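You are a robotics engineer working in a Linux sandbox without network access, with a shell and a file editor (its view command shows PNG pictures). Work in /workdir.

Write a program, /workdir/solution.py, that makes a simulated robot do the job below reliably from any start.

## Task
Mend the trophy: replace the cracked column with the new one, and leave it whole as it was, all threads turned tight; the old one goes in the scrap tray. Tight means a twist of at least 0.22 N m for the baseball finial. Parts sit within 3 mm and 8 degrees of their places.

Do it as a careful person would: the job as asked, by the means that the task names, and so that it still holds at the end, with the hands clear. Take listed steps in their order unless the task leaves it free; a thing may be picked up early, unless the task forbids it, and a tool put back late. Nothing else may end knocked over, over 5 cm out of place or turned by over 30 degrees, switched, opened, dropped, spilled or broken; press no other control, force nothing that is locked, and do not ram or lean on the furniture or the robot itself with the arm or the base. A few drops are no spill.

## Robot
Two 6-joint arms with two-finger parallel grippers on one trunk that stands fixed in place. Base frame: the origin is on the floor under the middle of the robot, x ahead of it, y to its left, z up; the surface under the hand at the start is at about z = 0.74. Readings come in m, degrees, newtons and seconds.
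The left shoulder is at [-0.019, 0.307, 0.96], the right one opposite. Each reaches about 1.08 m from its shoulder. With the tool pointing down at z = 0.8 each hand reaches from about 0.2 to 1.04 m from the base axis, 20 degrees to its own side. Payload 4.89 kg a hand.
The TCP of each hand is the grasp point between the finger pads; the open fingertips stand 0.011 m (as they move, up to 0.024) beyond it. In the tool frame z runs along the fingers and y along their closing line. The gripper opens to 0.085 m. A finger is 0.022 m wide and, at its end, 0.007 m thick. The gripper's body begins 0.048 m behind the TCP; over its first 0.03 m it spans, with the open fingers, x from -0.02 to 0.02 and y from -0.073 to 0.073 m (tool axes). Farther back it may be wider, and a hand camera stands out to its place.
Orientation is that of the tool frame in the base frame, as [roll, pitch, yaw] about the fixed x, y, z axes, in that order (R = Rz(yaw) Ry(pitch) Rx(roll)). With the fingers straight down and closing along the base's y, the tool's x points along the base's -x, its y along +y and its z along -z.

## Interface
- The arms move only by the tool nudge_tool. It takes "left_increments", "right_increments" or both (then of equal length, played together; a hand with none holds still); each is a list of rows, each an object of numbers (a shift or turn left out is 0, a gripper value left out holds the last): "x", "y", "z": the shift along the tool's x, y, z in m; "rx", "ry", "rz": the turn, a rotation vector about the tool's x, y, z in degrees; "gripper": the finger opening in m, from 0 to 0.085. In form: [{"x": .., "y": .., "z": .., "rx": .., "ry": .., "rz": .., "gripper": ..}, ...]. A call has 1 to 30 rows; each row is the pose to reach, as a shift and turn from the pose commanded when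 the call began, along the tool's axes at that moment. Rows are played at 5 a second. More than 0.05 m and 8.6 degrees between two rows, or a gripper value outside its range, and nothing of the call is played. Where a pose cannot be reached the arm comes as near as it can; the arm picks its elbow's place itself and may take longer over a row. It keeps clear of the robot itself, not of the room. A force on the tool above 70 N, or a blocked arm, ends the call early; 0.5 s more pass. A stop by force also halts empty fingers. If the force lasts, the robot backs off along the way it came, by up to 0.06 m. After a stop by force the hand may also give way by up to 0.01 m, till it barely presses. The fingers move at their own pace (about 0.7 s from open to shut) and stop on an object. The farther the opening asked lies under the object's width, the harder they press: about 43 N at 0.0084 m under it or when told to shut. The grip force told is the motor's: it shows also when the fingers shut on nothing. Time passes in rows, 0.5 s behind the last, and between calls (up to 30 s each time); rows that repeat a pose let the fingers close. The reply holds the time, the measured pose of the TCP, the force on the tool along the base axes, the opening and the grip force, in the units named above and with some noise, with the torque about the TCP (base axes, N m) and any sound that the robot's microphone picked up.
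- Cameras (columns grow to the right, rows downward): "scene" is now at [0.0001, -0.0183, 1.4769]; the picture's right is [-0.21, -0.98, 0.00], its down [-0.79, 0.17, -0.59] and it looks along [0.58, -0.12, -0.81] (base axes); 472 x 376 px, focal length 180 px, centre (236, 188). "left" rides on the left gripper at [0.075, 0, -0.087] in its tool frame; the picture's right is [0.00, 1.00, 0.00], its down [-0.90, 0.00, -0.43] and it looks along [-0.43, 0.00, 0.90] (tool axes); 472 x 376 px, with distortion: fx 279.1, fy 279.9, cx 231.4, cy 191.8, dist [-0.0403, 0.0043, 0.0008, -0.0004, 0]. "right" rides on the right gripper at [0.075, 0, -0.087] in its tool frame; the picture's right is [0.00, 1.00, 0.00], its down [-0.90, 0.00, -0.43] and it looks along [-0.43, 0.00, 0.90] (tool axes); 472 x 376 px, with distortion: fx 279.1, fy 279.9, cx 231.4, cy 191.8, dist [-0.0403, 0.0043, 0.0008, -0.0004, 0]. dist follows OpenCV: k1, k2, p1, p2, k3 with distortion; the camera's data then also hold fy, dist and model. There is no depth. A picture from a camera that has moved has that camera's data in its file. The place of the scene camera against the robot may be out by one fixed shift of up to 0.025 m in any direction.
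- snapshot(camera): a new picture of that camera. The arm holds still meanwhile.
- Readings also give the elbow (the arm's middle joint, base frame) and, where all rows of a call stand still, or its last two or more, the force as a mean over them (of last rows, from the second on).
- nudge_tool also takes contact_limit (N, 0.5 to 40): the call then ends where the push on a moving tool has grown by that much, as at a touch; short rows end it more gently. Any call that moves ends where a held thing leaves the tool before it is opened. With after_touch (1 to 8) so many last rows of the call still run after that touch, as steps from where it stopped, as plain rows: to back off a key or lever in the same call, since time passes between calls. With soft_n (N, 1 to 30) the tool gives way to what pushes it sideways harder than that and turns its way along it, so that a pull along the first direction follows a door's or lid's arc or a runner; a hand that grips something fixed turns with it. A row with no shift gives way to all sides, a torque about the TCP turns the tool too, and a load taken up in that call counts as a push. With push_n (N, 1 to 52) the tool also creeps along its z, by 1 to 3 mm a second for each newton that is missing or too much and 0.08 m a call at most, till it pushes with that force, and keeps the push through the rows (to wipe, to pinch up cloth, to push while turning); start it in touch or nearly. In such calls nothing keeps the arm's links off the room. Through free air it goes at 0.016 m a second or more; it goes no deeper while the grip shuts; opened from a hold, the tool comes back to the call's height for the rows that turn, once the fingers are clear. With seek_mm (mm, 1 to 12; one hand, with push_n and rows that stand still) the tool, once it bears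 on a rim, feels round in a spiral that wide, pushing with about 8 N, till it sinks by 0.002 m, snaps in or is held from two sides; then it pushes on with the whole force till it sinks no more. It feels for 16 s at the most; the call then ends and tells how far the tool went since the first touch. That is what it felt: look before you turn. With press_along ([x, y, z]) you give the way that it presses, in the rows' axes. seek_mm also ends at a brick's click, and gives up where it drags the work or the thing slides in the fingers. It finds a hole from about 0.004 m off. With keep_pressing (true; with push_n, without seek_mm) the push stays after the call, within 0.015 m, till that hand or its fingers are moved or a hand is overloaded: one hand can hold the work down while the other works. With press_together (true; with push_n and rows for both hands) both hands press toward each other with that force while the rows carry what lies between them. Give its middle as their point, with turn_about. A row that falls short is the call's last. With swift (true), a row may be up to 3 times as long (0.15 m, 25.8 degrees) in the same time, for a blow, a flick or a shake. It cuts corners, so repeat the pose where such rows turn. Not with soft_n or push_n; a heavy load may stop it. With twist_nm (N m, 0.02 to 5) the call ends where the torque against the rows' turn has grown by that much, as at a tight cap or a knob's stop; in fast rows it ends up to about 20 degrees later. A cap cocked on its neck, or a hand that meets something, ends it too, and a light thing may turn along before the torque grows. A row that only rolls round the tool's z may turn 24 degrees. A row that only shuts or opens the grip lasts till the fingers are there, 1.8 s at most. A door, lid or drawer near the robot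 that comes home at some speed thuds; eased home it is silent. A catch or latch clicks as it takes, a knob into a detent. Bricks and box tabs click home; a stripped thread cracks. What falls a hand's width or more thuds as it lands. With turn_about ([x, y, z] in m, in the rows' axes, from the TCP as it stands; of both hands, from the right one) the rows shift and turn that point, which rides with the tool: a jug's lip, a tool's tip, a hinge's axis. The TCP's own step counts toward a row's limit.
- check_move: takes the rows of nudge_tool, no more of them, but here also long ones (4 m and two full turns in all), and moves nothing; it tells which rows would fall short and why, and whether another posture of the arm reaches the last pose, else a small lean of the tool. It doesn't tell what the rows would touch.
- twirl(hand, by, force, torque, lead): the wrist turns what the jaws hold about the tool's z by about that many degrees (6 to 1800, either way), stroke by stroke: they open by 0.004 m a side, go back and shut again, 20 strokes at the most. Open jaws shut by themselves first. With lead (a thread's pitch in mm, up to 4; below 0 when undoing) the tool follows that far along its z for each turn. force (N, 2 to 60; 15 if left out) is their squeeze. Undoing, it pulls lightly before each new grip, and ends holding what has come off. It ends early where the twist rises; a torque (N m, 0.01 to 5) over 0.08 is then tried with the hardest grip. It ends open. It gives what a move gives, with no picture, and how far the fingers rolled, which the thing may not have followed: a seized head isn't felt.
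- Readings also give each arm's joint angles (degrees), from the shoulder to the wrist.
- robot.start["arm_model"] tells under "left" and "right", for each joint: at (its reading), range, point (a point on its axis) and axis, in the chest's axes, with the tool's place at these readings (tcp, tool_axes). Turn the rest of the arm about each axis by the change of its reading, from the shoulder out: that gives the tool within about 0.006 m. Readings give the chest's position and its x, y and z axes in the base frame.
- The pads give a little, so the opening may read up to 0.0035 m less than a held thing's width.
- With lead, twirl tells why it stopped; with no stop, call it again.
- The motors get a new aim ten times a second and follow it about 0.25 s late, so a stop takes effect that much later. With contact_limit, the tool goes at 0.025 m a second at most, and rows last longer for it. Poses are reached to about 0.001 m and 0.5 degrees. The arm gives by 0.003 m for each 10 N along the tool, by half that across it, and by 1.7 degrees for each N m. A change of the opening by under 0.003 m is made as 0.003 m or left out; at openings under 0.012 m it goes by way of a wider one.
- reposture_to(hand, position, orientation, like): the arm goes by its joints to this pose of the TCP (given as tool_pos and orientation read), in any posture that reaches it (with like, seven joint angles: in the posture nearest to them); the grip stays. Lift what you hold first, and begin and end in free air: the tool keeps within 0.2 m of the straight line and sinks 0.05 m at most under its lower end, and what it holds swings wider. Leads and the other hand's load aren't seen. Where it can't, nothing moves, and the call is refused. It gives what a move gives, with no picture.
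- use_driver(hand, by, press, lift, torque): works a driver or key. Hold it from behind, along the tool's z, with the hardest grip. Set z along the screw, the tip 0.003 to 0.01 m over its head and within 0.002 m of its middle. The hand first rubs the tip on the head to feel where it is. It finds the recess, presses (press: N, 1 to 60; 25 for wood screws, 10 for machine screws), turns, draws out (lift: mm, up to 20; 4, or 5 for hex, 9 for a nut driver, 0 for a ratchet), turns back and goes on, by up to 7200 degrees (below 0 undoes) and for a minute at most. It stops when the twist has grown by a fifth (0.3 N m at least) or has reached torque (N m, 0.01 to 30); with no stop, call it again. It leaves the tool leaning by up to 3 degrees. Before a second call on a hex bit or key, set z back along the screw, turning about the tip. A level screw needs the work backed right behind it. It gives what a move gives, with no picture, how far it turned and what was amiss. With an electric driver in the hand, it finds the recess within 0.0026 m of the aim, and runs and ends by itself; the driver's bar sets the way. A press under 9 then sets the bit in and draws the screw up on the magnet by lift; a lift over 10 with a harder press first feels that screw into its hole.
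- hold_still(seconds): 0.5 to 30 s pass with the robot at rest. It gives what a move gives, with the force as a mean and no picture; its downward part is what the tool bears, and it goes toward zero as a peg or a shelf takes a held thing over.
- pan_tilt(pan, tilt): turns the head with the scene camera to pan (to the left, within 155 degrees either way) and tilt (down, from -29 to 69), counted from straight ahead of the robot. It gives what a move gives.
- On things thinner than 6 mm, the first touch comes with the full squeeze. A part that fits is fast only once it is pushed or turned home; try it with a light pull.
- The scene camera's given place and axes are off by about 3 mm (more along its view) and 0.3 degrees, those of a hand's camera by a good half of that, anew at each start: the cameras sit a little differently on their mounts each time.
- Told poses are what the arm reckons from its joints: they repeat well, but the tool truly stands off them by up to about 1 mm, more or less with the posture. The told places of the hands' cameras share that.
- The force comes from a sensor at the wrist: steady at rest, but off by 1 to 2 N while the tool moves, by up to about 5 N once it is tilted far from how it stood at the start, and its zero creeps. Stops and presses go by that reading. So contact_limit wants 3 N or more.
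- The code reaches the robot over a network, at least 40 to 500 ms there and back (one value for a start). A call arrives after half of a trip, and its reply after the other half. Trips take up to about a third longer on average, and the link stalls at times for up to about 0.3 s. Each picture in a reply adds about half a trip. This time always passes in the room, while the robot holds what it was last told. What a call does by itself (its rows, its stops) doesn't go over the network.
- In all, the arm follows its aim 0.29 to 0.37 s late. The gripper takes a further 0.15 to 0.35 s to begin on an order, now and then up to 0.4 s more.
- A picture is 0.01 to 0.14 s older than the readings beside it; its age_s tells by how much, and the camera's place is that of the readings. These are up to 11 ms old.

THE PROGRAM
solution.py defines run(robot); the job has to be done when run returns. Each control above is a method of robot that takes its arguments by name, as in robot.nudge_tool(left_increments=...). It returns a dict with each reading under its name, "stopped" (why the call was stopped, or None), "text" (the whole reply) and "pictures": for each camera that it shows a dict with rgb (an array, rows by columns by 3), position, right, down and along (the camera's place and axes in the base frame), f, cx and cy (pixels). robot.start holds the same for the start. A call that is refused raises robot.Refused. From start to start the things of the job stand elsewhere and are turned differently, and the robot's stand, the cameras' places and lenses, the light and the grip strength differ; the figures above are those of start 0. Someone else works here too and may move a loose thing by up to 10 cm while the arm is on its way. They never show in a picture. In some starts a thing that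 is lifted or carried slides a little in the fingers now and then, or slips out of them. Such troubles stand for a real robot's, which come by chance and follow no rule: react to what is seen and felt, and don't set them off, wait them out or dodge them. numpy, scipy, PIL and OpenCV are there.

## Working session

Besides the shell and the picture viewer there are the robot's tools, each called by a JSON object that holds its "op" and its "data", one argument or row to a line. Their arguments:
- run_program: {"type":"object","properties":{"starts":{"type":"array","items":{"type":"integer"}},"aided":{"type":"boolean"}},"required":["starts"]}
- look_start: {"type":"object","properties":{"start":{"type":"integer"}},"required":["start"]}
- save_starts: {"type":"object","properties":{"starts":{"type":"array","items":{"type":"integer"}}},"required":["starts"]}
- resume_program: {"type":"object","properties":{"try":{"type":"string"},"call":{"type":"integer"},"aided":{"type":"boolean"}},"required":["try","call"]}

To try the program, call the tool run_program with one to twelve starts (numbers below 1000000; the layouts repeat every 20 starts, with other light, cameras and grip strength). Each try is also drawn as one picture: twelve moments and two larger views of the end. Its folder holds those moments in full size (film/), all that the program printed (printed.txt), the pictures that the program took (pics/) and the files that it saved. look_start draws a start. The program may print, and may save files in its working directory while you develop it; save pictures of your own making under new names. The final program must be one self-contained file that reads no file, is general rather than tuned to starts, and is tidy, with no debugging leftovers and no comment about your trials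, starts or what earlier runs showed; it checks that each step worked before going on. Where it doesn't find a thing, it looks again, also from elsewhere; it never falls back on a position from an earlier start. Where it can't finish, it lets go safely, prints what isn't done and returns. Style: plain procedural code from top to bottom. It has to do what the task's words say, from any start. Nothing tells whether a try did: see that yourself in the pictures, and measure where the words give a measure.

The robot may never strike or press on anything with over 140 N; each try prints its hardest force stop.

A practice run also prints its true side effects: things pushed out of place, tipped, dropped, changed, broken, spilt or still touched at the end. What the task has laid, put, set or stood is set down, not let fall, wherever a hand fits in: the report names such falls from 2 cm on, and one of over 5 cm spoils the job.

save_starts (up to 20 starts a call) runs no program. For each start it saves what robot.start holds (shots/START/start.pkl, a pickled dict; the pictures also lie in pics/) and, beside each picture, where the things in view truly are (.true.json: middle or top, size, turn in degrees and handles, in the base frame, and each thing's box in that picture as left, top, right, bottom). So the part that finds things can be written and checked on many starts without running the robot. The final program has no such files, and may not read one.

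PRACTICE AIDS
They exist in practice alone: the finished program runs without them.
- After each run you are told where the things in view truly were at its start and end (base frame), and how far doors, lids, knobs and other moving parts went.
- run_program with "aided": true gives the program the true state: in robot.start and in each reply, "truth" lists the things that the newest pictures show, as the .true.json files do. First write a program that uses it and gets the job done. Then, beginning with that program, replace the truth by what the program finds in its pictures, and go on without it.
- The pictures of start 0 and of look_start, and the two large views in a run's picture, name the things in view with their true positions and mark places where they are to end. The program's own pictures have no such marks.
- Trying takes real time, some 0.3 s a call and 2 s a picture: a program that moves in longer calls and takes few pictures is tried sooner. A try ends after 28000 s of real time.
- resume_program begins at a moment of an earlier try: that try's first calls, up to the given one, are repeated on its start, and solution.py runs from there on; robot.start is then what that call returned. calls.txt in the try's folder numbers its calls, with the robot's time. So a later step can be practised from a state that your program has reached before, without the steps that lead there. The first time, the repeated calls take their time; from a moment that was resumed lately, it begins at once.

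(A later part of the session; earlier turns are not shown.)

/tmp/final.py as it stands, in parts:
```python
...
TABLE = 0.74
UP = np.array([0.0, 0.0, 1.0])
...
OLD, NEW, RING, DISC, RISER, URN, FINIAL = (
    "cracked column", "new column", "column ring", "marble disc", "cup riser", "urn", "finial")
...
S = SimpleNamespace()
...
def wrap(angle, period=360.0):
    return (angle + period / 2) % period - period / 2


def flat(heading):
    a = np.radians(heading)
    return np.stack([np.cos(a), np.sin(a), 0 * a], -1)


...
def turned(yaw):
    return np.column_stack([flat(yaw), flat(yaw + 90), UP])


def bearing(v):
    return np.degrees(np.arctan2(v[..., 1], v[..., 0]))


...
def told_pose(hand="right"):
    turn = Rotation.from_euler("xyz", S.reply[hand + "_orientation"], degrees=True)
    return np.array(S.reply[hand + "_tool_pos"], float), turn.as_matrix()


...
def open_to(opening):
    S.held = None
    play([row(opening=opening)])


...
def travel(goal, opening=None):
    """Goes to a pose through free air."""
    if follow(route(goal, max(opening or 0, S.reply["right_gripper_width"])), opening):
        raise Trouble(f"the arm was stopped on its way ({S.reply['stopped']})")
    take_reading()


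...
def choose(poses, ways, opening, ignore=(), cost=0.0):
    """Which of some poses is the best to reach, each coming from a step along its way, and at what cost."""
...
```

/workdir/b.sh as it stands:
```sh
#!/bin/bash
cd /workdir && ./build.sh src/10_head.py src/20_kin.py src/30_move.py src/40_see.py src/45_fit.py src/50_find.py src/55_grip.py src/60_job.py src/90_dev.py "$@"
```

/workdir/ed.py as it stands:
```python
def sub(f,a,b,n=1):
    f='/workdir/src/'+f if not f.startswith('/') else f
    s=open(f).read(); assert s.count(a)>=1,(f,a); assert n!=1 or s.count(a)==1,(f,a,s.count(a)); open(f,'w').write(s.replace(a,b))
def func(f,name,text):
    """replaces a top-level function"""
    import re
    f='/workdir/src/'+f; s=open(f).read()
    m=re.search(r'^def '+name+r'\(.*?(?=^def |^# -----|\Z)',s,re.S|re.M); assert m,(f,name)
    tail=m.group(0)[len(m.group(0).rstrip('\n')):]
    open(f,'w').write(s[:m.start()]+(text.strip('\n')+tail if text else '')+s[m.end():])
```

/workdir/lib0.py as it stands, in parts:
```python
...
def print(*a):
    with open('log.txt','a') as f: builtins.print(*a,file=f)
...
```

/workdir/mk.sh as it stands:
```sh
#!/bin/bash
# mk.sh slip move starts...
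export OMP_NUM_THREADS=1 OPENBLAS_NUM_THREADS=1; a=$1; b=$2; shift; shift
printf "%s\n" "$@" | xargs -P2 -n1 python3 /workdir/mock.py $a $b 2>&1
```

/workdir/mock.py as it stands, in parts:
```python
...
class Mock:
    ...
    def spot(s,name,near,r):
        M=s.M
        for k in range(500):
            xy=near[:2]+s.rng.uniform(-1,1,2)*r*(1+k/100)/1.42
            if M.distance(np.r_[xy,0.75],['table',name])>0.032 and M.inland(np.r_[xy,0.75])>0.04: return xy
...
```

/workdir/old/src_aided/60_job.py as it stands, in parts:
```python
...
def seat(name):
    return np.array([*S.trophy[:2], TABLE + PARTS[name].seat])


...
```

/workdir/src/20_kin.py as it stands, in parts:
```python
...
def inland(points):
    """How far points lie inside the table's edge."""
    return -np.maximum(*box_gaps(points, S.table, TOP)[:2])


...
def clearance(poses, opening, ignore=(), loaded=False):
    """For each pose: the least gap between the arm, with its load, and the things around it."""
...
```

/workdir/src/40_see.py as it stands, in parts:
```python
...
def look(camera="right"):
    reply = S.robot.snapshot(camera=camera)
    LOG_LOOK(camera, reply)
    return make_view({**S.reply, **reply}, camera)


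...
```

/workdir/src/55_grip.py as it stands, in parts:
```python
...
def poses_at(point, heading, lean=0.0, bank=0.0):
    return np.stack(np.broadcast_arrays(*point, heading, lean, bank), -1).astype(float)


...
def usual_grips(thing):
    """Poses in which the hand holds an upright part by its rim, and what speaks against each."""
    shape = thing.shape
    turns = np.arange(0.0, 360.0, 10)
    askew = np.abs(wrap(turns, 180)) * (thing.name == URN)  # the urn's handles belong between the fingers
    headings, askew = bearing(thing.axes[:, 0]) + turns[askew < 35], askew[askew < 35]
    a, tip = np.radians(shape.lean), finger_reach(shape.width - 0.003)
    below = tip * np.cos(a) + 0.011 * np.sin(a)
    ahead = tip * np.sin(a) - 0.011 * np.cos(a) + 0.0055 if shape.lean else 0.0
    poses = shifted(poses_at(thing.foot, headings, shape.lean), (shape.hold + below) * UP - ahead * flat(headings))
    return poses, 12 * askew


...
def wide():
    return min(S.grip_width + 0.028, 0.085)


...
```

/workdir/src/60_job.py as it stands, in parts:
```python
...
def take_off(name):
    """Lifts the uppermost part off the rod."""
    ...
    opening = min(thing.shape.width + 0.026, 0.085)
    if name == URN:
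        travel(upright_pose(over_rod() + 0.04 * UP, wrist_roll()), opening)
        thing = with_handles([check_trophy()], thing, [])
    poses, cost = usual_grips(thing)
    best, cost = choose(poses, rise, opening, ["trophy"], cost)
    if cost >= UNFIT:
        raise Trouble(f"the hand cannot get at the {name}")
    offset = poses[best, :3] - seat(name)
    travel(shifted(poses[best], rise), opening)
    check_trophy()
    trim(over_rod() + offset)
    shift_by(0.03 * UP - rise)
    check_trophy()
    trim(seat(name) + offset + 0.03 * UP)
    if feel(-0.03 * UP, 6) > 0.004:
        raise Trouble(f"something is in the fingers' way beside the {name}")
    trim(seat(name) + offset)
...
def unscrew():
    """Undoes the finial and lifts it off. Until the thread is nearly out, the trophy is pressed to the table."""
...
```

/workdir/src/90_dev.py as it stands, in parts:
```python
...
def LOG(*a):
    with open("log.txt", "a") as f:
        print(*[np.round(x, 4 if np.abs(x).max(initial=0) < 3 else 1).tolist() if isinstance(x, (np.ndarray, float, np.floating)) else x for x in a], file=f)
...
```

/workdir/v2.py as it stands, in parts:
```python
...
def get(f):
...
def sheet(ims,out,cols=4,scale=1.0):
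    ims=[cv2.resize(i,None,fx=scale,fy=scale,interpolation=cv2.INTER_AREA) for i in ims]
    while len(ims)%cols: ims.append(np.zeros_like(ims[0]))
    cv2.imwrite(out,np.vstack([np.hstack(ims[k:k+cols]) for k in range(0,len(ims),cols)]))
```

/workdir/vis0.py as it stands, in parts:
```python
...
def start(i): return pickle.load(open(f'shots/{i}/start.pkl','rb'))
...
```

View /workdir/my/a.png

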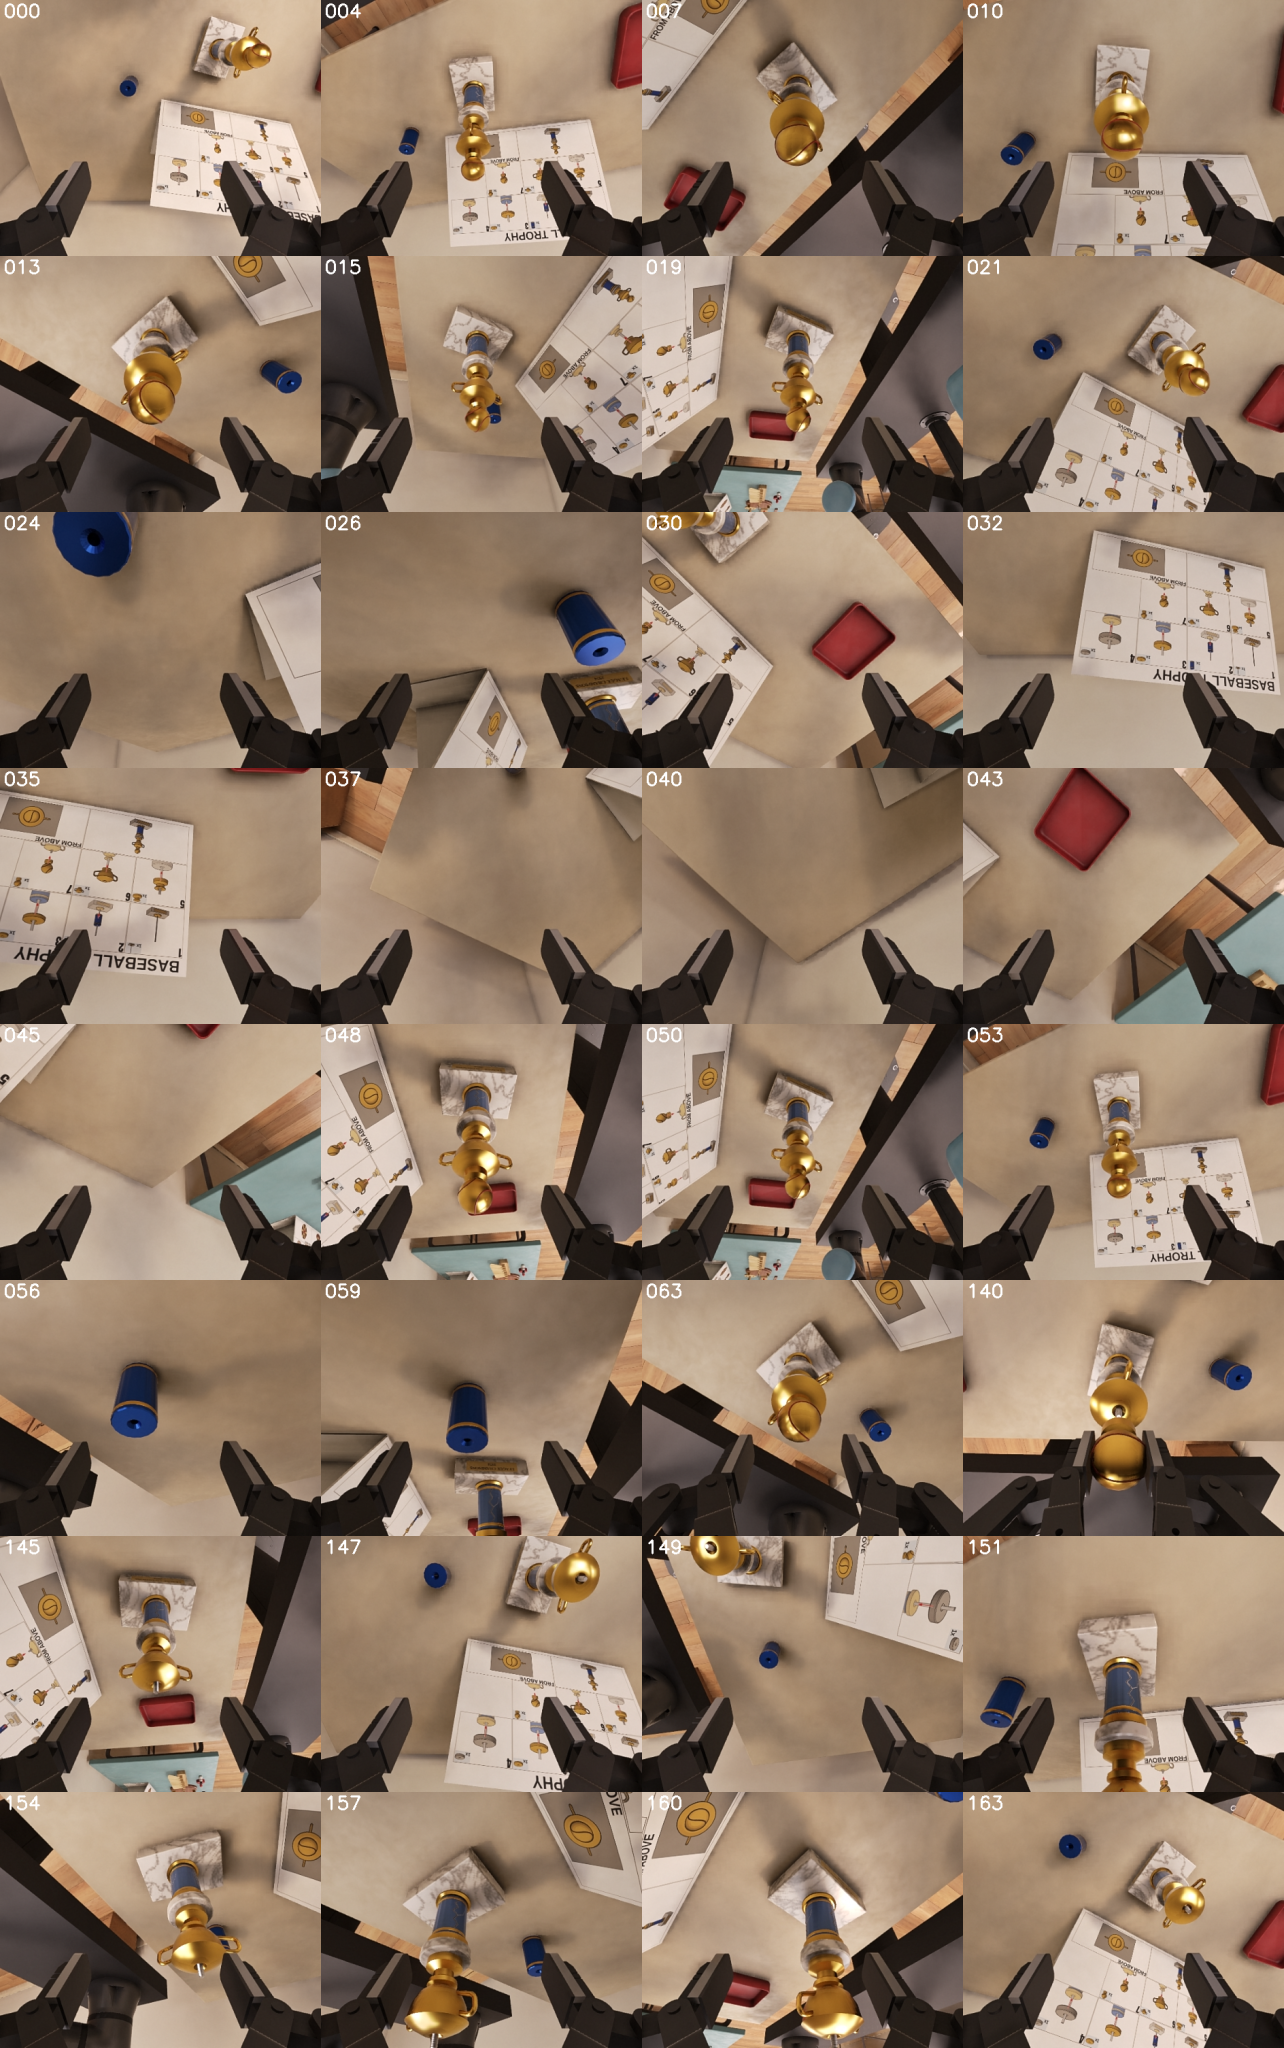

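```bash
cd /workdir; cat > /tmp/e.py <<'EOF'
import sys; sys.path.insert(0,'/workdir')
from ed import *
sub('55_grip.py','''    askew = np.abs(wrap(turns, 180)) * (thing.name == URN)  # the urn's handles belong between the fingers
    headings, askew = bearing(thing.axes[:, 0]) + turns[askew < 35], askew[askew < 35]
''','''    askew = np.abs(wrap(turns, 180)) * (thing.name == URN)  # the urn's handles belong between the fingers
    turns, askew = turns[askew < 35], askew[askew < 35]
    headings = bearing(thing.axes[:, 0]) + turns
''')
sub('55_grip.py','''    return poses, 12 * askew
''','''    from_behind = (thing.name == URN and URN not in S.stack) * (np.abs(wrap(turns)) > 90)
    return poses, 12 * askew + 150 * from_behind
''')
sub('60_job.py','''    offset = poses[best, :3] - seat(name)
''','''    if name == URN and flat(poses[best, 3]) @ thing.axes[:, 0] < 0:  # the side that suits the hand counts as the front
        S.trophy[2] += 180
        thing.axes = thing.axes @ turned(180)
    offset = poses[best, :3] - seat(name)
''')
EOF
python3 /tmp/e.py
cat > x12.py <<'EOF'


TRIALS = 5
_mend = mend
_full = [OLD, RING, DISC, RISER, URN, FINIAL]
def scrapped(): return True
def lost_parts(): return [name for name in [NEW] + _full if name not in S.stack and name not in S.loose]
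def truth_of(name):
    key = {URN: "trophy urn", FINIAL: "baseball finial"}.get(name, name)
    t = {t["name"]: t for t in S.reply.get("truth", [])}.get(key)
    return (t["centre"], t["tilt"]) if t else None
def mend():
    global WHOLE
    rng = np.random.default_rng(int(abs(S.robot.start["right_tool_pos"][0]) * 1e5) + int(S.robot.start["right_force"][0] * 10) + 50)
    TEST = [FINIAL, FINIAL, RISER, RISER, URN, DISC, RING, OLD][rng.integers(8)]
    print("TEST", TEST)
    WHOLE = _full[:_full.index(TEST) + 1]
    def upto():
        if S.in_doubt: return regroup, S.in_doubt
        if lost_parts(): return search, lost_parts()[0]
        if S.obstacle: return move_aside, S.obstacle
        if len(S.stack) > len(WHOLE): return clear_away, S.stack[-1]
        if len(S.stack) < len(WHOLE): return mount, WHOLE[len(S.stack)]
        return None, None
    globals()["next_step"] = upto
    _mend()
    S.unwanted = None
    for trial in range(TRIALS):
        where = height = lean = 0
        try:
            unscrew() if TEST == FINIAL else take_off(TEST)
            for _ in range(200):
                where = rng.choice(["base", "base", "part", "leaflet", "tray", "free"])
                if where == "base": spot = seat("cup") + rng.uniform(0.06, 0.1) * flat(rng.uniform(0, 360))
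                elif where == "part": spot = list(S.loose.values())[rng.integers(len(S.loose))].foot + 0.04 * flat(rng.uniform(0, 360))
                elif where == "leaflet": spot = np.r_[S.leaflet[:2], 0] - rng.uniform(0.11, 0.15) * flat(S.leaflet[2] + 90) + rng.uniform(-0.2, 0.2) * flat(S.leaflet[2])
                elif where == "tray": spot = np.r_[S.tray[:2], 0] + rng.uniform(0, 0.12) * flat(rng.uniform(0, 360))
                else: spot = seat("cup") + rng.uniform(0.1, 0.3) * flat(rng.uniform(0, 360))
                spot[2] = TABLE
                height, lean = rng.uniform(0.05, 0.14), rng.choice([-60, -40, 0, 20, 40])
                poses = poses_at(spot + height * UP, np.arange(0, 360, 10.), lean)
                poses = poses[clearance(poses, 0.085, loaded=True) > 0.012]
                if len(poses) and inland(spot) > 0.13:
                    best, cost = choose(poses, 0.03 * UP, 0.085)
                    if cost < 150: break
            travel(poses[best])
            open_to(wide())
            S.reply = {**S.reply, **S.robot.hold_still(seconds=2)}
        except Trouble as t:
            print("setup", t)
        t0 = S.reply["clock"]
        LOG("TRIAL", trial)
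        S.spot, S.in_doubt, S.mishaps = told_pose()[0], TEST, S.mishaps + 1
        look(); print("trial", trial, where, round(height, 2), lean, truth_of(TEST))
        _mend()
        print("  back on after", round(S.reply["clock"] - t0), "s")
EOF
./b.sh x12.py; ./mk.sh 0 0 3 7 | cut -c1-700
```

```text
1851 solution.py
7 Traceback (most recent call last):
  File "/workdir/mock.py", line 202, in <module>
    with contextlib.redirect_stdout(out): P.run(m)
                                          ~~~~~^^^
  File "/workdir/solution.py", line 1747, in run
    mend()
    ~~~~^^
  File "/workdir/solution.py", line 1843, in mend
    S.reply = {**S.reply, **S.robot.hold_still(seconds=2)}
                            ^^^^^^^^^^^^^^^^^^
AttributeError: 'Mock' object has no attribute 'hold_still'

7 FAIL sim 248 calls 117 pics 20 cpu 16 room -0.025 gap 0.011 246 | 247:let fall cup riser 0.0444 | TEST cup riser 
3 Traceback (most recent call last):
  File "/workdir/mock.py", line 202, in <module>
    with contextlib.redirect_stdout(out): P.run(m)
                                          ~~~~~^^^
  File "/workdir/solution.py", line 1747, in run
    mend()
    ~~~~^^
  File "/workdir/solution.py", line 1843, in mend
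    S.reply = {**S.reply, **S.robot.hold_still(seconds=2)}
                            ^^^^^^^^^^^^^^^^^^
AttributeError: 'Mock' object has no attribute 'hold_still'

3 FAIL sim 232 calls 115 pics 20 cpu 18 room -0.003 gap 0.013 177 | 230:let fall cup riser 0.0768; 230:set down tilted cup riser 87 | TEST cup riser 
```

{"op": "run_program", "data": {
  "starts": [401,402,404,405,406,408,409,411,412,415,417,419],
  "aided": true
}}

```text
start 401: the program ran to its end; ended at 689 s after 297 calls; force stops 0; side effects: none; picture: runs/026_start401/film.png
truly, at the start (base frame, m): trophy base middle [0.313, -0.101, 0.849], turned -121.0 degrees; new column middle [0.529, -0.001, 0.775], turned -43.0 degrees; marble disc middle [0.313, -0.101, 0.866], turned -121.0 degrees; cup riser middle [0.313, -0.101, 0.886], turned -121.0 degrees; trophy urn middle [0.313, -0.101, 0.923], turned -121.0 degrees; baseball finial middle [0.313, -0.101, 0.971], turned -121.0 degrees; cracked column middle [0.313, -0.101, 0.812], turned -121.0 degrees; scrap top [0.41, 0.24, 0.744], turned -90.0 degrees; trophy leaflet middle [0.737, -0.2, 0.873], turned -110.0 degrees
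truly, at the end (base frame, m): trophy base middle [0.311, -0.1, 0.849], turned -119.0 degrees; new column middle [0.529, -0.001, 0.775], turned -43.0 degrees; column ring middle [0.355, -0.067, 0.777], turned -16.0 degrees; marble disc middle [0.535, -0.479, 0.747], turned -165.0 degrees; cup riser middle [0.494, -0.279, 0.753], turned -149.0 degrees; trophy urn middle [0.415, 0.061, 0.764], turned -140.0 degrees; baseball finial middle [0.494, -0.14, 0.764], turned -99.0 degrees; cracked column middle [0.311, -0.1, 0.812], turned -119.0 degrees; scrap top [0.41, 0.24, 0.744], turned -90.0 degrees; scrap tray middle [0.41, 0.24, 0.755], turned -90.0 degrees
TEST column ring
trial 0 leaflet 0.11 -60 ([0.574, -0.235, 0.746], 180)
  back on after 71 s
trial 1 base 0.13 0 ([0.355, -0.067, 0.777], 180)
Mishap: the column ring was not found.
Mishap: the column ring was not found.
Mishap: the column ring was not found.
Stopped: the column ring was not found. Not done: mounting the cracked column, mounting the column ring, the last tightening and check.

start 402: the program ran to its end; ended at 1213 s after 513 calls; force stops 0; side effects: none; picture: runs/026_start402/film.png
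truly, at the start (base frame, m): trophy base middle [0.504, -0.028, 0.849], turned -77.0 degrees; new column middle [0.396, -0.395, 0.775], turned 83.0 degrees; column ring middle [0.504, -0.028, 0.853], turned -77.0 degrees; marble disc middle [0.504, -0.028, 0.866], turned -77.0 degrees; cup riser middle [0.504, -0.028, 0.886], turned -77.0 degrees; trophy urn middle [0.504, -0.028, 0.923], turned -77.0 degrees; baseball finial middle [0.504, -0.028, 0.971], turned -77.0 degrees; cracked column middle [0.504, -0.028, 0.812], turned -77.0 degrees; scrap top [0.41, 0.24, 0.744], turned -90.0 degrees
truly, at the end (base frame, m): trophy base middle [0.504, -0.028, 0.849], turned -77.0 degrees; new column middle [0.396, -0.395, 0.775], turned 83.0 degrees; column ring middle [0.504, -0.028, 0.853], turned -76.0 degrees; marble disc middle [0.504, -0.029, 0.866], turned -175.0 degrees; cup riser middle [0.582, -0.33, 0.753], turned 178.0 degrees; trophy urn middle [0.35, -0.051, 0.764], turned -139.0 degrees; baseball finial middle [0.49, -0.211, 0.764], turned -71.0 degrees; cracked column middle [0.504, -0.028, 0.812], turned -77.0 degrees; scrap top [0.41, 0.24, 0.744], turned -90.0 degrees; trophy leaflet middle [0.725, -0.086, 0.873], turned -96.0 degrees
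TEST marble disc
trial 0 leaflet 0.13 0 ([0.593, -0.115, 0.747], 180)
  back on after 58 s
trial 1 leaflet 0.14 40 None
  back on after 60 s
trial 2 base 0.09 -60 ([0.486, 0.028, 0.798], 90)
Mishap: the marble disc was not found.
  back on after 411 s
trial 3 part 0.1 20 None
  back on after 200 s
trial 4 part 0.08 -40 ([0.334, -0.308, 0.747], 180)
  back on after 89 s
The trophy is mended, and the cracked column is in the scrap tray.

start 404: the program ran to its end; ended at 844 s after 408 calls; force stops 0; side effects: bt scrap was pushed out of place; picture: runs/026_start404/film.png
truly, at the start (base frame, m): trophy base middle [0.407, -0.303, 0.849], turned -23.0 degrees; new column middle [0.572, -0.429, 0.775], turned 74.0 degrees; column ring middle [0.407, -0.303, 0.853], turned -23.0 degrees; marble disc middle [0.407, -0.303, 0.866], turned -23.0 degrees; cup riser middle [0.407, -0.303, 0.886], turned -23.0 degrees; trophy urn middle [0.407, -0.303, 0.923], turned -23.0 degrees; baseball finial middle [0.407, -0.303, 0.971], turned -23.0 degrees; cracked column middle [0.407, -0.303, 0.812], turned -23.0 degrees; scrap top [0.46, 0.19, 0.744], turned -90.0 degrees
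truly, at the end (base frame, m): trophy base middle [0.342, -0.456, 0.776], turned -24.0 degrees; new column middle [0.572, -0.429, 0.775], turned 74.0 degrees; column ring middle [0.34, -0.461, 0.774], turned -23.0 degrees; marble disc middle [0.334, -0.473, 0.773], turned -23.0 degrees; cup riser middle [0.326, -0.491, 0.771], turned -20.0 degrees; trophy urn middle [0.312, -0.525, 0.768], turned -21.0 degrees; baseball finial middle [0.551, -0.091, 0.768], turned -70.0 degrees; cracked column middle [0.356, -0.424, 0.779], turned -23.0 degrees; scrap top [0.534, -0.094, 0.744], turned 151.0 degrees
TEST finial
trial 0 tray 0.13 0 ([0.511, 0.236, 0.768], 0)
Mishap: the trophy is not as it was expected.
Mishap: the trophy was not found.
Mishap: the trophy was not found.
Mishap: the trophy was not found.
Mishap: the trophy was not found.
Mishap: the trophy was not found.
Mishap: the trophy was not found.
Mishap: the trophy was not found.
Mishap: the trophy was not found.
Stopped: the trophy was not found. Not done: mounting the cracked column, mounting the column ring, mounting the marble disc, mounting the cup riser, mounting the urn, mounting the finial, the last tightening and check.

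start 405: the program ran to its end; ended at 589 s after 272 calls; force stops 0; side effects: none; picture: runs/026_start405/film.png
truly, at the start (base frame, m): trophy base middle [0.604, -0.21, 0.849], turned -114.0 degrees; new column middle [0.448, -0.094, 0.775], turned 41.0 degrees; column ring middle [0.604, -0.21, 0.853], turned -114.0 degrees; marble disc middle [0.604, -0.21, 0.866], turned -114.0 degrees; cup riser middle [0.604, -0.21, 0.886], turned -114.0 degrees; trophy urn middle [0.604, -0.21, 0.923], turned -114.0 degrees; baseball finial middle [0.604, -0.21, 0.971], turned -114.0 degrees; cracked column middle [0.604, -0.21, 0.812], turned -114.0 degrees; scrap top [0.46, 0.24, 0.744], turned -90.0 degrees
truly, at the end (base frame, m): trophy base middle [0.604, -0.209, 0.849], turned -113.0 degrees; new column middle [0.448, -0.094, 0.775], turned 41.0 degrees; column ring middle [0.453, 0.058, 0.746], turned -90.0 degrees; marble disc middle [0.653, -0.482, 0.747], turned -129.0 degrees; cup riser middle [0.574, -0.022, 0.753], turned -128.0 degrees; trophy urn middle [0.713, -0.342, 0.764], turned -179.0 degrees; baseball finial middle [0.553, -0.383, 0.764], turned -110.0 degrees; cracked column middle [0.534, -0.094, 0.759], turned -41.0 degrees; scrap top [0.46, 0.24, 0.744], turned -90.0 degrees; scrap tray middle [0.46, 0.24, 0.755], turned -90.0 degrees
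TEST cracked column
trial 0 part 0.08 -60 ([0.534, -0.094, 0.759], 90)
Mishap: the cracked column was not found.
Mishap: the cracked column was not found.
Mishap: the cracked column was not found.
Stopped: the cracked column was not found. Not done: mounting the cracked column, the last tightening and check.

start 406: the program ran to its end; ended at 930 s after 446 calls; force stops 0; side effects: none; picture: runs/026_start406/film.png
truly, at the start (base frame, m): trophy base middle [0.449, -0.081, 0.849], turned -135.0 degrees; new column middle [0.43, -0.262, 0.775], turned -63.0 degrees; column ring middle [0.449, -0.081, 0.853], turned -135.0 degrees; marble disc middle [0.449, -0.081, 0.866], turned -135.0 degrees; cup riser middle [0.449, -0.081, 0.886], turned -135.0 degrees; trophy urn middle [0.449, -0.081, 0.923], turned -135.0 degrees; baseball finial middle [0.449, -0.081, 0.971], turned -135.0 degrees; cracked column middle [0.449, -0.081, 0.812], turned -135.0 degrees; scrap top [0.46, 0.29, 0.744], turned -90.0 degrees; scrap tray middle [0.46, 0.29, 0.755], turned -90.0 degrees
truly, at the end (base frame, m): trophy base middle [0.45, -0.076, 0.849], turned 136.0 degrees; new column middle [0.43, -0.262, 0.775], turned -63.0 degrees; column ring middle [0.451, -0.075, 0.853], turned 130.0 degrees; marble disc middle [0.451, -0.075, 0.866], turned 130.0 degrees; cup riser middle [0.45, -0.076, 0.886], turned 130.0 degrees; trophy urn middle [0.45, -0.076, 0.923], turned 132.0 degrees; baseball finial middle [0.45, -0.076, 0.978], turned 64.0 degrees; cracked column middle [0.45, -0.076, 0.812], turned 135.0 degrees; scrap top [0.46, 0.291, 0.744], turned -90.0 degrees; trophy leaflet middle [0.744, -0.003, 0.873], turned -83.0 degrees
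TEST finial
trial 0 leaflet 0.1 -40 ([0.616, -0.02, 0.757], 81)
  back on after 102 s
trial 1 leaflet 0.11 -60 ([0.534, 0.158, 0.756], 82)
  back on after 105 s
trial 2 leaflet 0.14 -40 ([0.725, -0.35, 0.756], 81)
  back on after 86 s
trial 3 tray 0.12 40 ([0.436, 0.344, 0.766], 141)
Mishap: the finial is not where it was.
Mishap: the finial is not where it was.
  back on after 216 s
trial 4 leaflet 0.12 -40 ([0.595, -0.12, 0.757], 81)
  back on after 98 s
The trophy is mended, and the cracked column is in the scrap tray.

start 408: the program ran to its end; ended at 1116 s after 447 calls; force stops 0; side effects: none; picture: runs/026_start408/film.png
truly, at the start (base frame, m): trophy base middle [0.536, -0.069, 0.849], turned -122.0 degrees; new column middle [0.368, -0.292, 0.775], turned 115.0 degrees; column ring middle [0.536, -0.069, 0.853], turned -122.0 degrees; marble disc middle [0.536, -0.069, 0.866], turned -122.0 degrees; cup riser middle [0.536, -0.069, 0.886], turned -122.0 degrees; trophy urn middle [0.536, -0.069, 0.923], turned -122.0 degrees; baseball finial middle [0.536, -0.069, 0.971], turned -122.0 degrees; cracked column middle [0.536, -0.069, 0.812], turned -122.0 degrees; scrap top [0.46, 0.19, 0.744], turned -90.0 degrees
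truly, at the end (base frame, m): trophy base middle [0.536, -0.069, 0.849], turned -122.0 degrees; new column middle [0.368, -0.292, 0.775], turned 115.0 degrees; column ring middle [0.536, -0.069, 0.853], turned -121.0 degrees; marble disc middle [0.536, -0.069, 0.866], turned -121.0 degrees; cup riser middle [0.535, -0.069, 0.886], turned -157.0 degrees; trophy urn middle [0.416, 0.016, 0.764], turned -140.0 degrees; baseball finial middle [0.615, -0.225, 0.764], turned -111.0 degrees; cracked column middle [0.536, -0.069, 0.812], turned -121.0 degrees; scrap top [0.476, 0.197, 0.744], turned -92.0 degrees; trophy leaflet middle [0.814, -0.052, 0.873], turned -79.0 degrees
TEST cup riser
trial 0 free 0.11 -60 ([0.479, 0.092, 0.757], 105)
  back on after 118 s
trial 1 tray 0.11 -40 ([0.494, 0.235, 0.761], 105)
Mishap: the fingers cannot get at the cup riser.
Mishap: the cup riser is not where it was.
Mishap: the cup riser slipped out of the fingers.
  back on after 275 s
trial 2 leaflet 0.07 40 ([0.725, -0.212, 0.753], 0)
  back on after 79 s
trial 3 base 0.11 0 ([0.679, 0.018, 0.753], 0)
  back on after 112 s
trial 4 leaflet 0.08 40 ([0.716, -0.177, 0.757], 105)
  back on after 110 s
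The trophy is mended, and the cracked column is in the scrap tray.

start 409: the program ran to its end; ended at 764 s after 382 calls; force stops 0; side effects: none; picture: runs/026_start409/film.png
truly, at the start (base frame, m): trophy base middle [0.518, -0.105, 0.849], turned -113.0 degrees; new column middle [0.335, -0.24, 0.775], turned 63.0 degrees; column ring middle [0.518, -0.105, 0.853], turned -113.0 degrees; marble disc middle [0.518, -0.105, 0.866], turned -113.0 degrees; cup riser middle [0.518, -0.105, 0.886], turned -113.0 degrees; trophy urn middle [0.518, -0.105, 0.923], turned -113.0 degrees; baseball finial middle [0.518, -0.105, 0.971], turned -113.0 degrees; cracked column middle [0.518, -0.105, 0.812], turned -113.0 degrees; scrap top [0.46, 0.24, 0.744], turned -90.0 degrees; trophy leaflet middle [0.706, -0.129, 0.873], turned -89.0 degrees; scrap tray middle [0.46, 0.24, 0.755], turned -90.0 degrees
truly, at the end (base frame, m): trophy base middle [0.518, -0.105, 0.849], turned -112.0 degrees; new column middle [0.335, -0.24, 0.775], turned 63.0 degrees; column ring middle [0.518, -0.105, 0.853], turned -112.0 degrees; marble disc middle [0.518, -0.105, 0.866], turned -112.0 degrees; cup riser middle [0.519, -0.105, 0.886], turned -99.0 degrees; trophy urn middle [0.497, -0.289, 0.764], turned 177.0 degrees; baseball finial middle [0.4, 0.01, 0.764], turned -68.0 degrees; cracked column middle [0.518, -0.105, 0.812], turned -112.0 degrees; scrap top [0.46, 0.24, 0.744], turned -90.0 degrees; trophy leaflet middle [0.706, -0.129, 0.873], turned -89.0 degrees
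TEST cup riser
trial 0 free 0.09 -60 ([0.296, 0.136, 0.753], 0)
  back on after 59 s
trial 1 base 0.13 0 ([0.373, -0.295, 0.753], 0)
  back on after 63 s
trial 2 leaflet 0.11 20 ([0.56, -0.277, 0.757], 105)
Mishap: the cup riser is not where it was.
  back on after 143 s
trial 3 tray 0.11 40 ([0.41, 0.249, 0.761], 105)
  back on after 98 s
trial 4 free 0.08 -60 ([0.491, 0.06, 0.753], 0)
  back on after 60 s
The trophy is mended, and the cracked column is in the scrap tray.

start 411: the program ran to its end; ended at 1296 s after 604 calls; force stops 0; side effects: bt scrap was pushed out of place; picture: runs/026_start411/film.png
truly, at the start (base frame, m): trophy base middle [0.383, -0.188, 0.849], turned -15.0 degrees; new column middle [0.473, -0.419, 0.775], turned 163.0 degrees; column ring middle [0.383, -0.188, 0.853], turned -15.0 degrees; marble disc middle [0.383, -0.188, 0.866], turned -15.0 degrees; cup riser middle [0.383, -0.188, 0.886], turned -15.0 degrees; trophy urn middle [0.383, -0.188, 0.923], turned -15.0 degrees; baseball finial middle [0.383, -0.188, 0.971], turned -15.0 degrees; cracked column middle [0.383, -0.188, 0.812], turned -15.0 degrees; scrap top [0.41, 0.19, 0.744], turned -90.0 degrees; trophy leaflet middle [0.654, -0.145, 0.873], turned -101.0 degrees; scrap tray middle [0.41, 0.19, 0.755], turned -90.0 degrees
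truly, at the end (base frame, m): trophy base middle [0.384, -0.187, 0.849], turned -13.0 degrees; new column middle [0.396, -0.425, 0.775], turned 164.0 degrees; column ring middle [0.384, -0.187, 0.853], turned -6.0 degrees; marble disc middle [0.646, -0.436, 0.76], turned 177.0 degrees; cup riser middle [0.332, -0.028, 0.753], turned 31.0 degrees; trophy urn middle [0.473, 0.012, 0.764], turned 32.0 degrees; baseball finial middle [0.54, -0.489, 0.764], turned -8.0 degrees; cracked column middle [0.383, -0.187, 0.812], turned -5.0 degrees; scrap top [0.593, -0.45, 0.771], turned 111.0 degrees; scrap tray middle [0.597, -0.449, 0.782], turned 111.0 degrees; trophy leaflet middle [0.653, -0.144, 0.873], turned -101.0 degrees
TEST marble disc
trial 0 base 0.11 -60 None
Mishap: the marble disc does not go down the rod.
  back on after 122 s
trial 1 tray 0.1 0 ([0.402, 0.058, 0.747], 180)
  back on after 68 s
trial 2 tray 0.09 0 ([0.389, 0.19, 0.751], 180)
  back on after 176 s
trial 3 free 0.13 40 ([0.477, -0.467, 0.747], 0)
  back on after 60 s
trial 4 tray 0.08 0 ([0.44, 0.244, 0.767], 43)
Mishap: the fingers missed the marble disc.
Mishap: the marble disc does not go onto the rod.
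Mishap: the marble disc is not where it was.
Mishap: the fingers do not go round the marble disc.
Mishap: the fingers do not go round the marble disc.
Mishap: the fingers do not go round the marble disc.
Mishap: the fingers do not go round the marble disc.
Mishap: the marble disc slipped out of the fingers.
Stopped: the marble disc slipped out of the fingers. Not done: mounting the cracked column, mounting the column ring, mounting the marble disc, the last tightening and check.

start 412: the program ran to its end; ended at 526 s after 227 calls; force stops 0; side effects: none; picture: runs/026_start412/film.png
truly, at the start (base frame, m): trophy base middle [0.431, -0.166, 0.849], turned -86.0 degrees; new column middle [0.543, -0.147, 0.775], turned -153.0 degrees; marble disc middle [0.431, -0.166, 0.866], turned -86.0 degrees; cup riser middle [0.431, -0.166, 0.886], turned -86.0 degrees; trophy urn middle [0.431, -0.166, 0.923], turned -86.0 degrees; baseball finial middle [0.431, -0.166, 0.971], turned -86.0 degrees; cracked column middle [0.431, -0.166, 0.812], turned -86.0 degrees; scrap top [0.467, 0.046, 0.744], turned -166.0 degrees; scrap tray middle [0.467, 0.046, 0.755], turned -166.0 degrees
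truly, at the end (base frame, m): trophy base middle [0.429, -0.166, 0.849], turned -84.0 degrees; new column middle [0.543, -0.147, 0.775], turned -153.0 degrees; marble disc middle [0.429, -0.166, 0.866], turned -84.0 degrees; cup riser middle [0.472, 0.09, 0.757], turned 18.0 degrees; trophy urn middle [0.526, -0.454, 0.764], turned -180.0 degrees; baseball finial middle [0.544, -0.314, 0.764], turned -78.0 degrees; cracked column middle [0.429, -0.166, 0.812], turned -84.0 degrees; scrap top [0.467, 0.046, 0.744], turned -166.0 degrees; scrap tray middle [0.467, 0.046, 0.755], turned -166.0 degrees
TEST cup riser
trial 0 tray 0.08 40 ([0.472, 0.09, 0.757], 0)
Mishap: the cup riser was not found.
Mishap: the cup riser was not found.
Mishap: the cup riser was not found.
Stopped: the cup riser was not found. Not done: mounting the cracked column, mounting the column ring, mounting the marble disc, mounting the cup riser, the last tightening and check.

start 415: the program ran to its end; ended at 693 s after 282 calls; force stops 0; side effects: none; picture: runs/026_start415/film.png
truly, at the start (base frame, m): trophy base middle [0.605, -0.171, 0.849], turned -110.0 degrees; new column middle [0.473, -0.172, 0.775], turned -80.0 degrees; column ring middle [0.605, -0.171, 0.853], turned -110.0 degrees; marble disc middle [0.605, -0.171, 0.866], turned -110.0 degrees; cup riser middle [0.605, -0.171, 0.886], turned -110.0 degrees; trophy urn middle [0.605, -0.171, 0.923], turned -110.0 degrees; baseball finial middle [0.605, -0.171, 0.971], turned -110.0 degrees; cracked column middle [0.605, -0.171, 0.812], turned -110.0 degrees; scrap top [0.46, 0.14, 0.744], turned -90.0 degrees
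truly, at the end (base frame, m): trophy base middle [0.605, -0.171, 0.849], turned -110.0 degrees; new column middle [0.473, -0.172, 0.775], turned -80.0 degrees; column ring middle [0.605, -0.171, 0.853], turned -110.0 degrees; marble disc middle [0.605, -0.171, 0.866], turned -110.0 degrees; cup riser middle [0.557, -0.195, 0.788], turned -54.0 degrees; trophy urn middle [0.497, -0.05, 0.764], turned -142.0 degrees; baseball finial middle [0.577, -0.35, 0.764], turned -87.0 degrees; cracked column middle [0.605, -0.171, 0.812], turned -110.0 degrees; scrap top [0.46, 0.14, 0.744], turned -90.0 degrees
TEST cup riser
trial 0 leaflet 0.09 -60 ([0.719, -0.269, 0.753], 0)
Mishap: the cup riser slipped out of the fingers.
  back on after 119 s
trial 1 base 0.08 -60 ([0.557, -0.195, 0.788], 105)
Mishap: the cup riser was not found.
Mishap: the cup riser was not found.
Mishap: the cup riser was not found.
Stopped: the cup riser was not found. Not done: mounting the cracked column, mounting the column ring, mounting the marble disc, mounting the cup riser, the last tightening and check.

start 417: the program ran to its end; ended at 377 s after 178 calls; force stops 0; side effects: none; picture: runs/026_start417/film.png
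truly, at the start (base frame, m): trophy base middle [0.552, -0.211, 0.849], turned -127.0 degrees; new column middle [0.41, -0.066, 0.775], turned -139.0 degrees; column ring middle [0.552, -0.211, 0.853], turned -127.0 degrees; marble disc middle [0.552, -0.211, 0.866], turned -127.0 degrees; cup riser middle [0.552, -0.211, 0.886], turned -127.0 degrees; trophy urn middle [0.552, -0.211, 0.923], turned -127.0 degrees; baseball finial middle [0.552, -0.211, 0.971], turned -127.0 degrees; cracked column middle [0.552, -0.211, 0.812], turned -127.0 degrees; scrap top [0.41, 0.19, 0.744], turned -90.0 degrees; scrap tray middle [0.41, 0.19, 0.755], turned -90.0 degrees
truly, at the end (base frame, m): trophy base middle [0.552, -0.211, 0.849], turned -127.0 degrees; new column middle [0.41, -0.066, 0.775], turned -139.0 degrees; column ring middle [0.552, -0.211, 0.853], turned -127.0 degrees; marble disc middle [0.552, -0.211, 0.866], turned -127.0 degrees; cup riser middle [0.552, -0.211, 0.886], turned -127.0 degrees; trophy urn middle [0.552, -0.211, 0.923], turned -127.0 degrees; baseball finial middle [0.929, -0.465, 0.756], turned 173.0 degrees; cracked column middle [0.552, -0.211, 0.812], turned -127.0 degrees; scrap top [0.41, 0.19, 0.744], turned -90.0 degrees; scrap tray middle [0.41, 0.19, 0.755], turned -90.0 degrees
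TEST finial
setup the finial slipped out of the fingers
trial 0 base 0.11 0 ([0.851, -0.41, 0.758], 83)
Mishap: the finial was not found.
Mishap: the finial was not found.
Mishap: the finial was not found.
Stopped: the finial was not found. Not done: mounting the cracked column, mounting the column ring, mounting the marble disc, mounting the cup riser, mounting the urn, mounting the finial, the last tightening and check.

start 419: the program ran to its end; ended at 763 s after 369 calls; force stops 0; side effects: bt scrap was pushed out of place; picture: runs/026_start419/film.png
truly, at the start (base frame, m): trophy base middle [0.476, -0.239, 0.849], turned -86.0 degrees; new column middle [0.433, -0.485, 0.775], turned -95.0 degrees; column ring middle [0.476, -0.239, 0.853], turned -86.0 degrees; marble disc middle [0.476, -0.239, 0.866], turned -86.0 degrees; cup riser middle [0.476, -0.239, 0.886], turned -86.0 degrees; trophy urn middle [0.476, -0.239, 0.923], turned -86.0 degrees; baseball finial middle [0.476, -0.239, 0.971], turned -86.0 degrees; cracked column middle [0.476, -0.239, 0.812], turned -86.0 degrees; scrap top [0.51, 0.14, 0.744], turned -90.0 degrees; scrap tray middle [0.51, 0.14, 0.755], turned -90.0 degrees
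truly, at the end (base frame, m): trophy base middle [0.473, -0.259, 0.849], turned 125.0 degrees; new column middle [0.421, -0.491, 0.775], turned -85.0 degrees; column ring middle [0.473, -0.259, 0.853], turned 62.0 degrees; marble disc middle [0.473, -0.259, 0.866], turned 69.0 degrees; cup riser middle [0.473, -0.258, 0.886], turned 64.0 degrees; trophy urn middle [0.473, -0.258, 0.923], turned 62.0 degrees; baseball finial middle [0.465, -0.469, 0.764], turned -32.0 degrees; cracked column middle [0.473, -0.259, 0.812], turned 122.0 degrees; scrap top [0.484, -0.394, 0.761], turned 122.0 degrees; scrap tray middle [0.486, -0.397, 0.772], turned 122.0 degrees
TEST finial
trial 0 base 0.08 0 ([0.579, -0.184, 0.756], 82)
  back on after 101 s
trial 1 leaflet 0.05 40 ([0.761, -0.179, 0.756], 82)
  back on after 98 s
trial 2 tray 0.13 -60 ([0.497, 0.188, 0.761], 81)
Mishap: something is in the way of the finial.
Mishap: the finial slipped out of the fingers.
Mishap: the fingers do not go round the finial.
Mishap: the fingers do not go round the finial.
Mishap: the finial is not where it was.
Mishap: the fingers do not go round the finial.
Mishap: the fingers do not go round the finial.
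Mishap: the fingers missed the finial.
Mishap: the fingers do not go round the finial.
Stopped: the fingers do not go round the finial. Not done: mounting the cracked column, mounting the column ring, mounting the marble disc, mounting the cup riser, mounting the urn, mounting the finial, the last tightening and check.
```

```bash
cd /workdir; cat v2.py; for s in 405 401 415 412 417; do echo "== $s"; awk '/^TRIAL/{buf=""} {buf=buf"\n"$0} END{print buf}' runs/026_start$s/log.txt | grep -E "^(STEP|TROUBLE|TRIAL|identify|plan_grip)" | head -14 | cut -c1-150; done
```

```text
"""loader for runs made by the full program (state pickled with each picture)"""
import numpy as np,cv2,pickle,glob,sys,re,os,time,copy
exec(''.join(open(f'/workdir/src/{n}.py').read() for n in ('10_head','20_kin','30_move','40_see','45_fit','50_find','55_grip')))
LOGS=[]
def LOG(*a): LOGS.append(a)
TN={'trophy urn':URN,'baseball finial':FINIAL}
_tab={}
def get(f):
    pic,T,st=pickle.load(open(f,'rb'))
    vars(S).clear(); vars(S).update(st); S.blocked=st.get('blocked',[])
    d=os.path.dirname(f); cam='right' if '_right_' in f else 'scene'
    if 'table' not in st:
        if d not in _tab:
            p,_,s2=pickle.load(open(sorted(glob.glob(d+'/*_scene_*.pkl'))[0],'rb')); _tab[d]=find_table(make_view({'pictures':{'scene':p}},'scene'))
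        S.table=_tab[d]
    v=make_view(dict(st['reply'],pictures={cam:pic}),cam); v.rgb=pic['rgb']; v.f=f; v.T={TN.get(t['name'],t['name']):t for t in T or []}
    return v
def draw(v,bodies,others=(),col=(0,255,0),text=None,pad=8):
    p,a,o=lines(v,bodies,others)
    if len(p)==0: return np.zeros((460,460,3),np.uint8)
    px=project(v,p); lo,hi=px.min(0),px.max(0); c=(lo+hi)/2; h=(hi-lo).max()/2+pad
    k=460/(2*h); M=np.array([[-k,0,230+k*c[0]],[0,-k,230+k*c[1]]])
    im=cv2.warpAffine(np.ascontiguousarray(v.rgb[...,::-1]).astype(np.uint8),M,(460,460),flags=cv2.INTER_CUBIC)
    for q,oo in zip(px@M[:,:2].T+M[:,2],o): cv2.circle(im,(int(round(q[0])),int(round(q[1]))),1,col if oo>=0 else (255,255,0),-1)
    cv2.putText(im,v.f.split('/')[-2][4:]+'/'+v.f.split('/')[-1][:14]+' '+(text or ''),(3,12),0,0.45,(255,255,255),1)
    return im
def sheet(ims,out,cols=4,scale=1.0):
    ims=[cv2.resize(i,None,fx=scale,fy=scale,interpolation=cv2.INTER_AREA) for i in ims]
    while len(ims)%cols: ims.append(np.zeros_like(ims[0]))
    cv2.imwrite(out,np.vstack([np.hstack(ims[k:k+cols]) for k in range(0,len(ims),cols)]))
== 405
TRIAL 0
STEP regroup cracked column
STEP search cracked column
identify cracked column [0.5345, -0.0943, 0.7594] 89.9 0.7385 0.883400022983551 1.2165 0.2158
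identify cracked column [0.5924, -0.2496, 0.7699] 73.0 0.74 0.5012000203132629 0.8648 0.0
identify cracked column [0.6325, -0.1847, 0.7554] 86.7 0.7326 0.4187000095844269 0.666 0.0
TROUBLE the cracked column was not found
STEP regroup cracked column
STEP search cracked column
identify cracked column [0.5343, -0.0941, 0.7595] 89.8 0.7385 0.8823000192642212 1.1741 0.2097
identify cracked column [0.5923, -0.2495, 0.7704] 73.3 0.7406 0.5149999856948853 0.8723 0.0
identify cracked column [0.6336, -0.1783, 0.7544] 95.8 0.7302 0.48579999804496765 0.7557 0.0
TROUBLE the cracked column was not found
STEP regroup cracked column
== 401
TRIAL 1
STEP regroup column ring
STEP search column ring
identify column ring [0.3102, -0.1041, 0.7621] 40.5 0.743 0.6956999897956848 0.9138 0.0405
identify column ring [0.332, -0.07, 0.7637] 72.2 0.739 0.6481000185012817 1.162 0.0
TROUBLE the column ring was not found
STEP regroup column ring
STEP search column ring
identify column ring [0.3092, -0.111, 0.7644] 51.7 0.7426 0.5875999927520752 1.2387 0.003
identify column ring [0.3352, -0.0716, 0.7648] 77.8 0.7398 0.6554999947547913 1.1119 0.0
TROUBLE the column ring was not found
STEP regroup column ring
STEP search column ring
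identify column ring [0.3099, -0.1038, 0.7627] 39.7 0.7438 0.6832000017166138 1.8609 0.0298
== 415
TRIAL 1
STEP regroup cup riser
STEP search cup riser
identify cup riser [0.6078, -0.1956, 0.7611] 39.4 0.7385 0.682200014591217 1.6156 0.0
identify cup riser [0.6011, -0.1475, 0.7627] 25.2 0.7425 0.9090999960899353 0.8692 0.0
TROUBLE the cup riser was not found
STEP regroup cup riser
STEP search cup riser
identify cup riser [0.6099, -0.1951, 0.7616] 40.3 0.7389 0.718999981880188 1.4827 0.0
identify cup riser [0.6011, -0.1469, 0.7631] 25.2 0.7429 0.8837000131607056 0.8618 0.0
TROUBLE the cup riser was not found
STEP regroup cup riser
STEP search cup riser
identify cup riser [0.6057, -0.1953, 0.76] 38.4 0.7375 0.701200008392334 1.7266 0.0
== 412
TRIAL 0
STEP regroup cup riser
STEP search cup riser
identify cup riser [0.472, 0.0907, 0.7507] 159.5 0.7333 0.5526999831199646 1.2196 0.0
identify cup riser [0.449, -0.1808, 0.7616] 42.2 0.7387 0.7103999853134155 1.6516 0.0
identify cup riser [0.4237, -0.1487, 0.7627] 39.9 0.7401 0.5834000110626221 1.443 0.0
TROUBLE the cup riser was not found
STEP regroup cup riser
STEP search cup riser
identify cup riser [0.4727, 0.089, 0.753] 166.6 0.7369 0.5040000081062317 1.2065 0.0
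identify cup riser [0.4487, -0.1815, 0.7596] 44.9 0.7364 0.7786999940872192 0.8792 0.0
identify cup riser [0.4258, -0.1491, 0.7626] 35.9 0.7405 0.6500999927520752 0.8696 0.0093
TROUBLE the cup riser was not found
STEP regroup cup riser
== 417
TRIAL 0
STEP regroup finial
STEP search finial
identify finial [0.5528, -0.2379, 0.7597] 141.9 0.7369 0.7590000033378601 1.7245 0.0
identify finial [0.5581, -0.1845, 0.7611] 138.2 0.7387 0.671500027179718 0.6676 0.0
TROUBLE the finial was not found
STEP regroup finial
STEP search finial
identify finial [0.5551, -0.2392, 0.7609] 136.4 0.7386 0.7748000025749207 1.732 0.0
identify finial [0.5591, -0.1844, 0.7599] 134.4 0.7377 0.6998999714851379 0.6948 0.0
TROUBLE the finial was not found
STEP regroup finial
STEP search finial
identify finial [0.5473, -0.2386, 0.76] 137.9 0.7375 0.7045000195503235 0.8259 0.0
```

```bash
cd /workdir; cat > h18.py <<'EOF'
from v2 import *
def pics(d,pat,a=0,b=None): return sorted(glob.glob(f'runs/{d}/*{pat}*.pkl'))[a:b]
ims=[]
for d,pat,a,b in [('026_start405','inspect',2,4),('026_start401','inspect',4,8),('026_start415','inspect',6,8),('026_start412','inspect',2,4),('026_start417','search',1,3)]:
    for f in pics(d,pat,a,b):
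        v=get(f); im=np.ascontiguousarray(v.rgb[...,::-1]); cv2.putText(im,d[-3:]+' '+os.path.basename(f)[:12],(5,25),0,0.7,(255,255,255),2); ims.append(im)
sheet(ims,'my/a.png',4,0.9)
EOF
python3 h18.py
```

```text
(no output)
```

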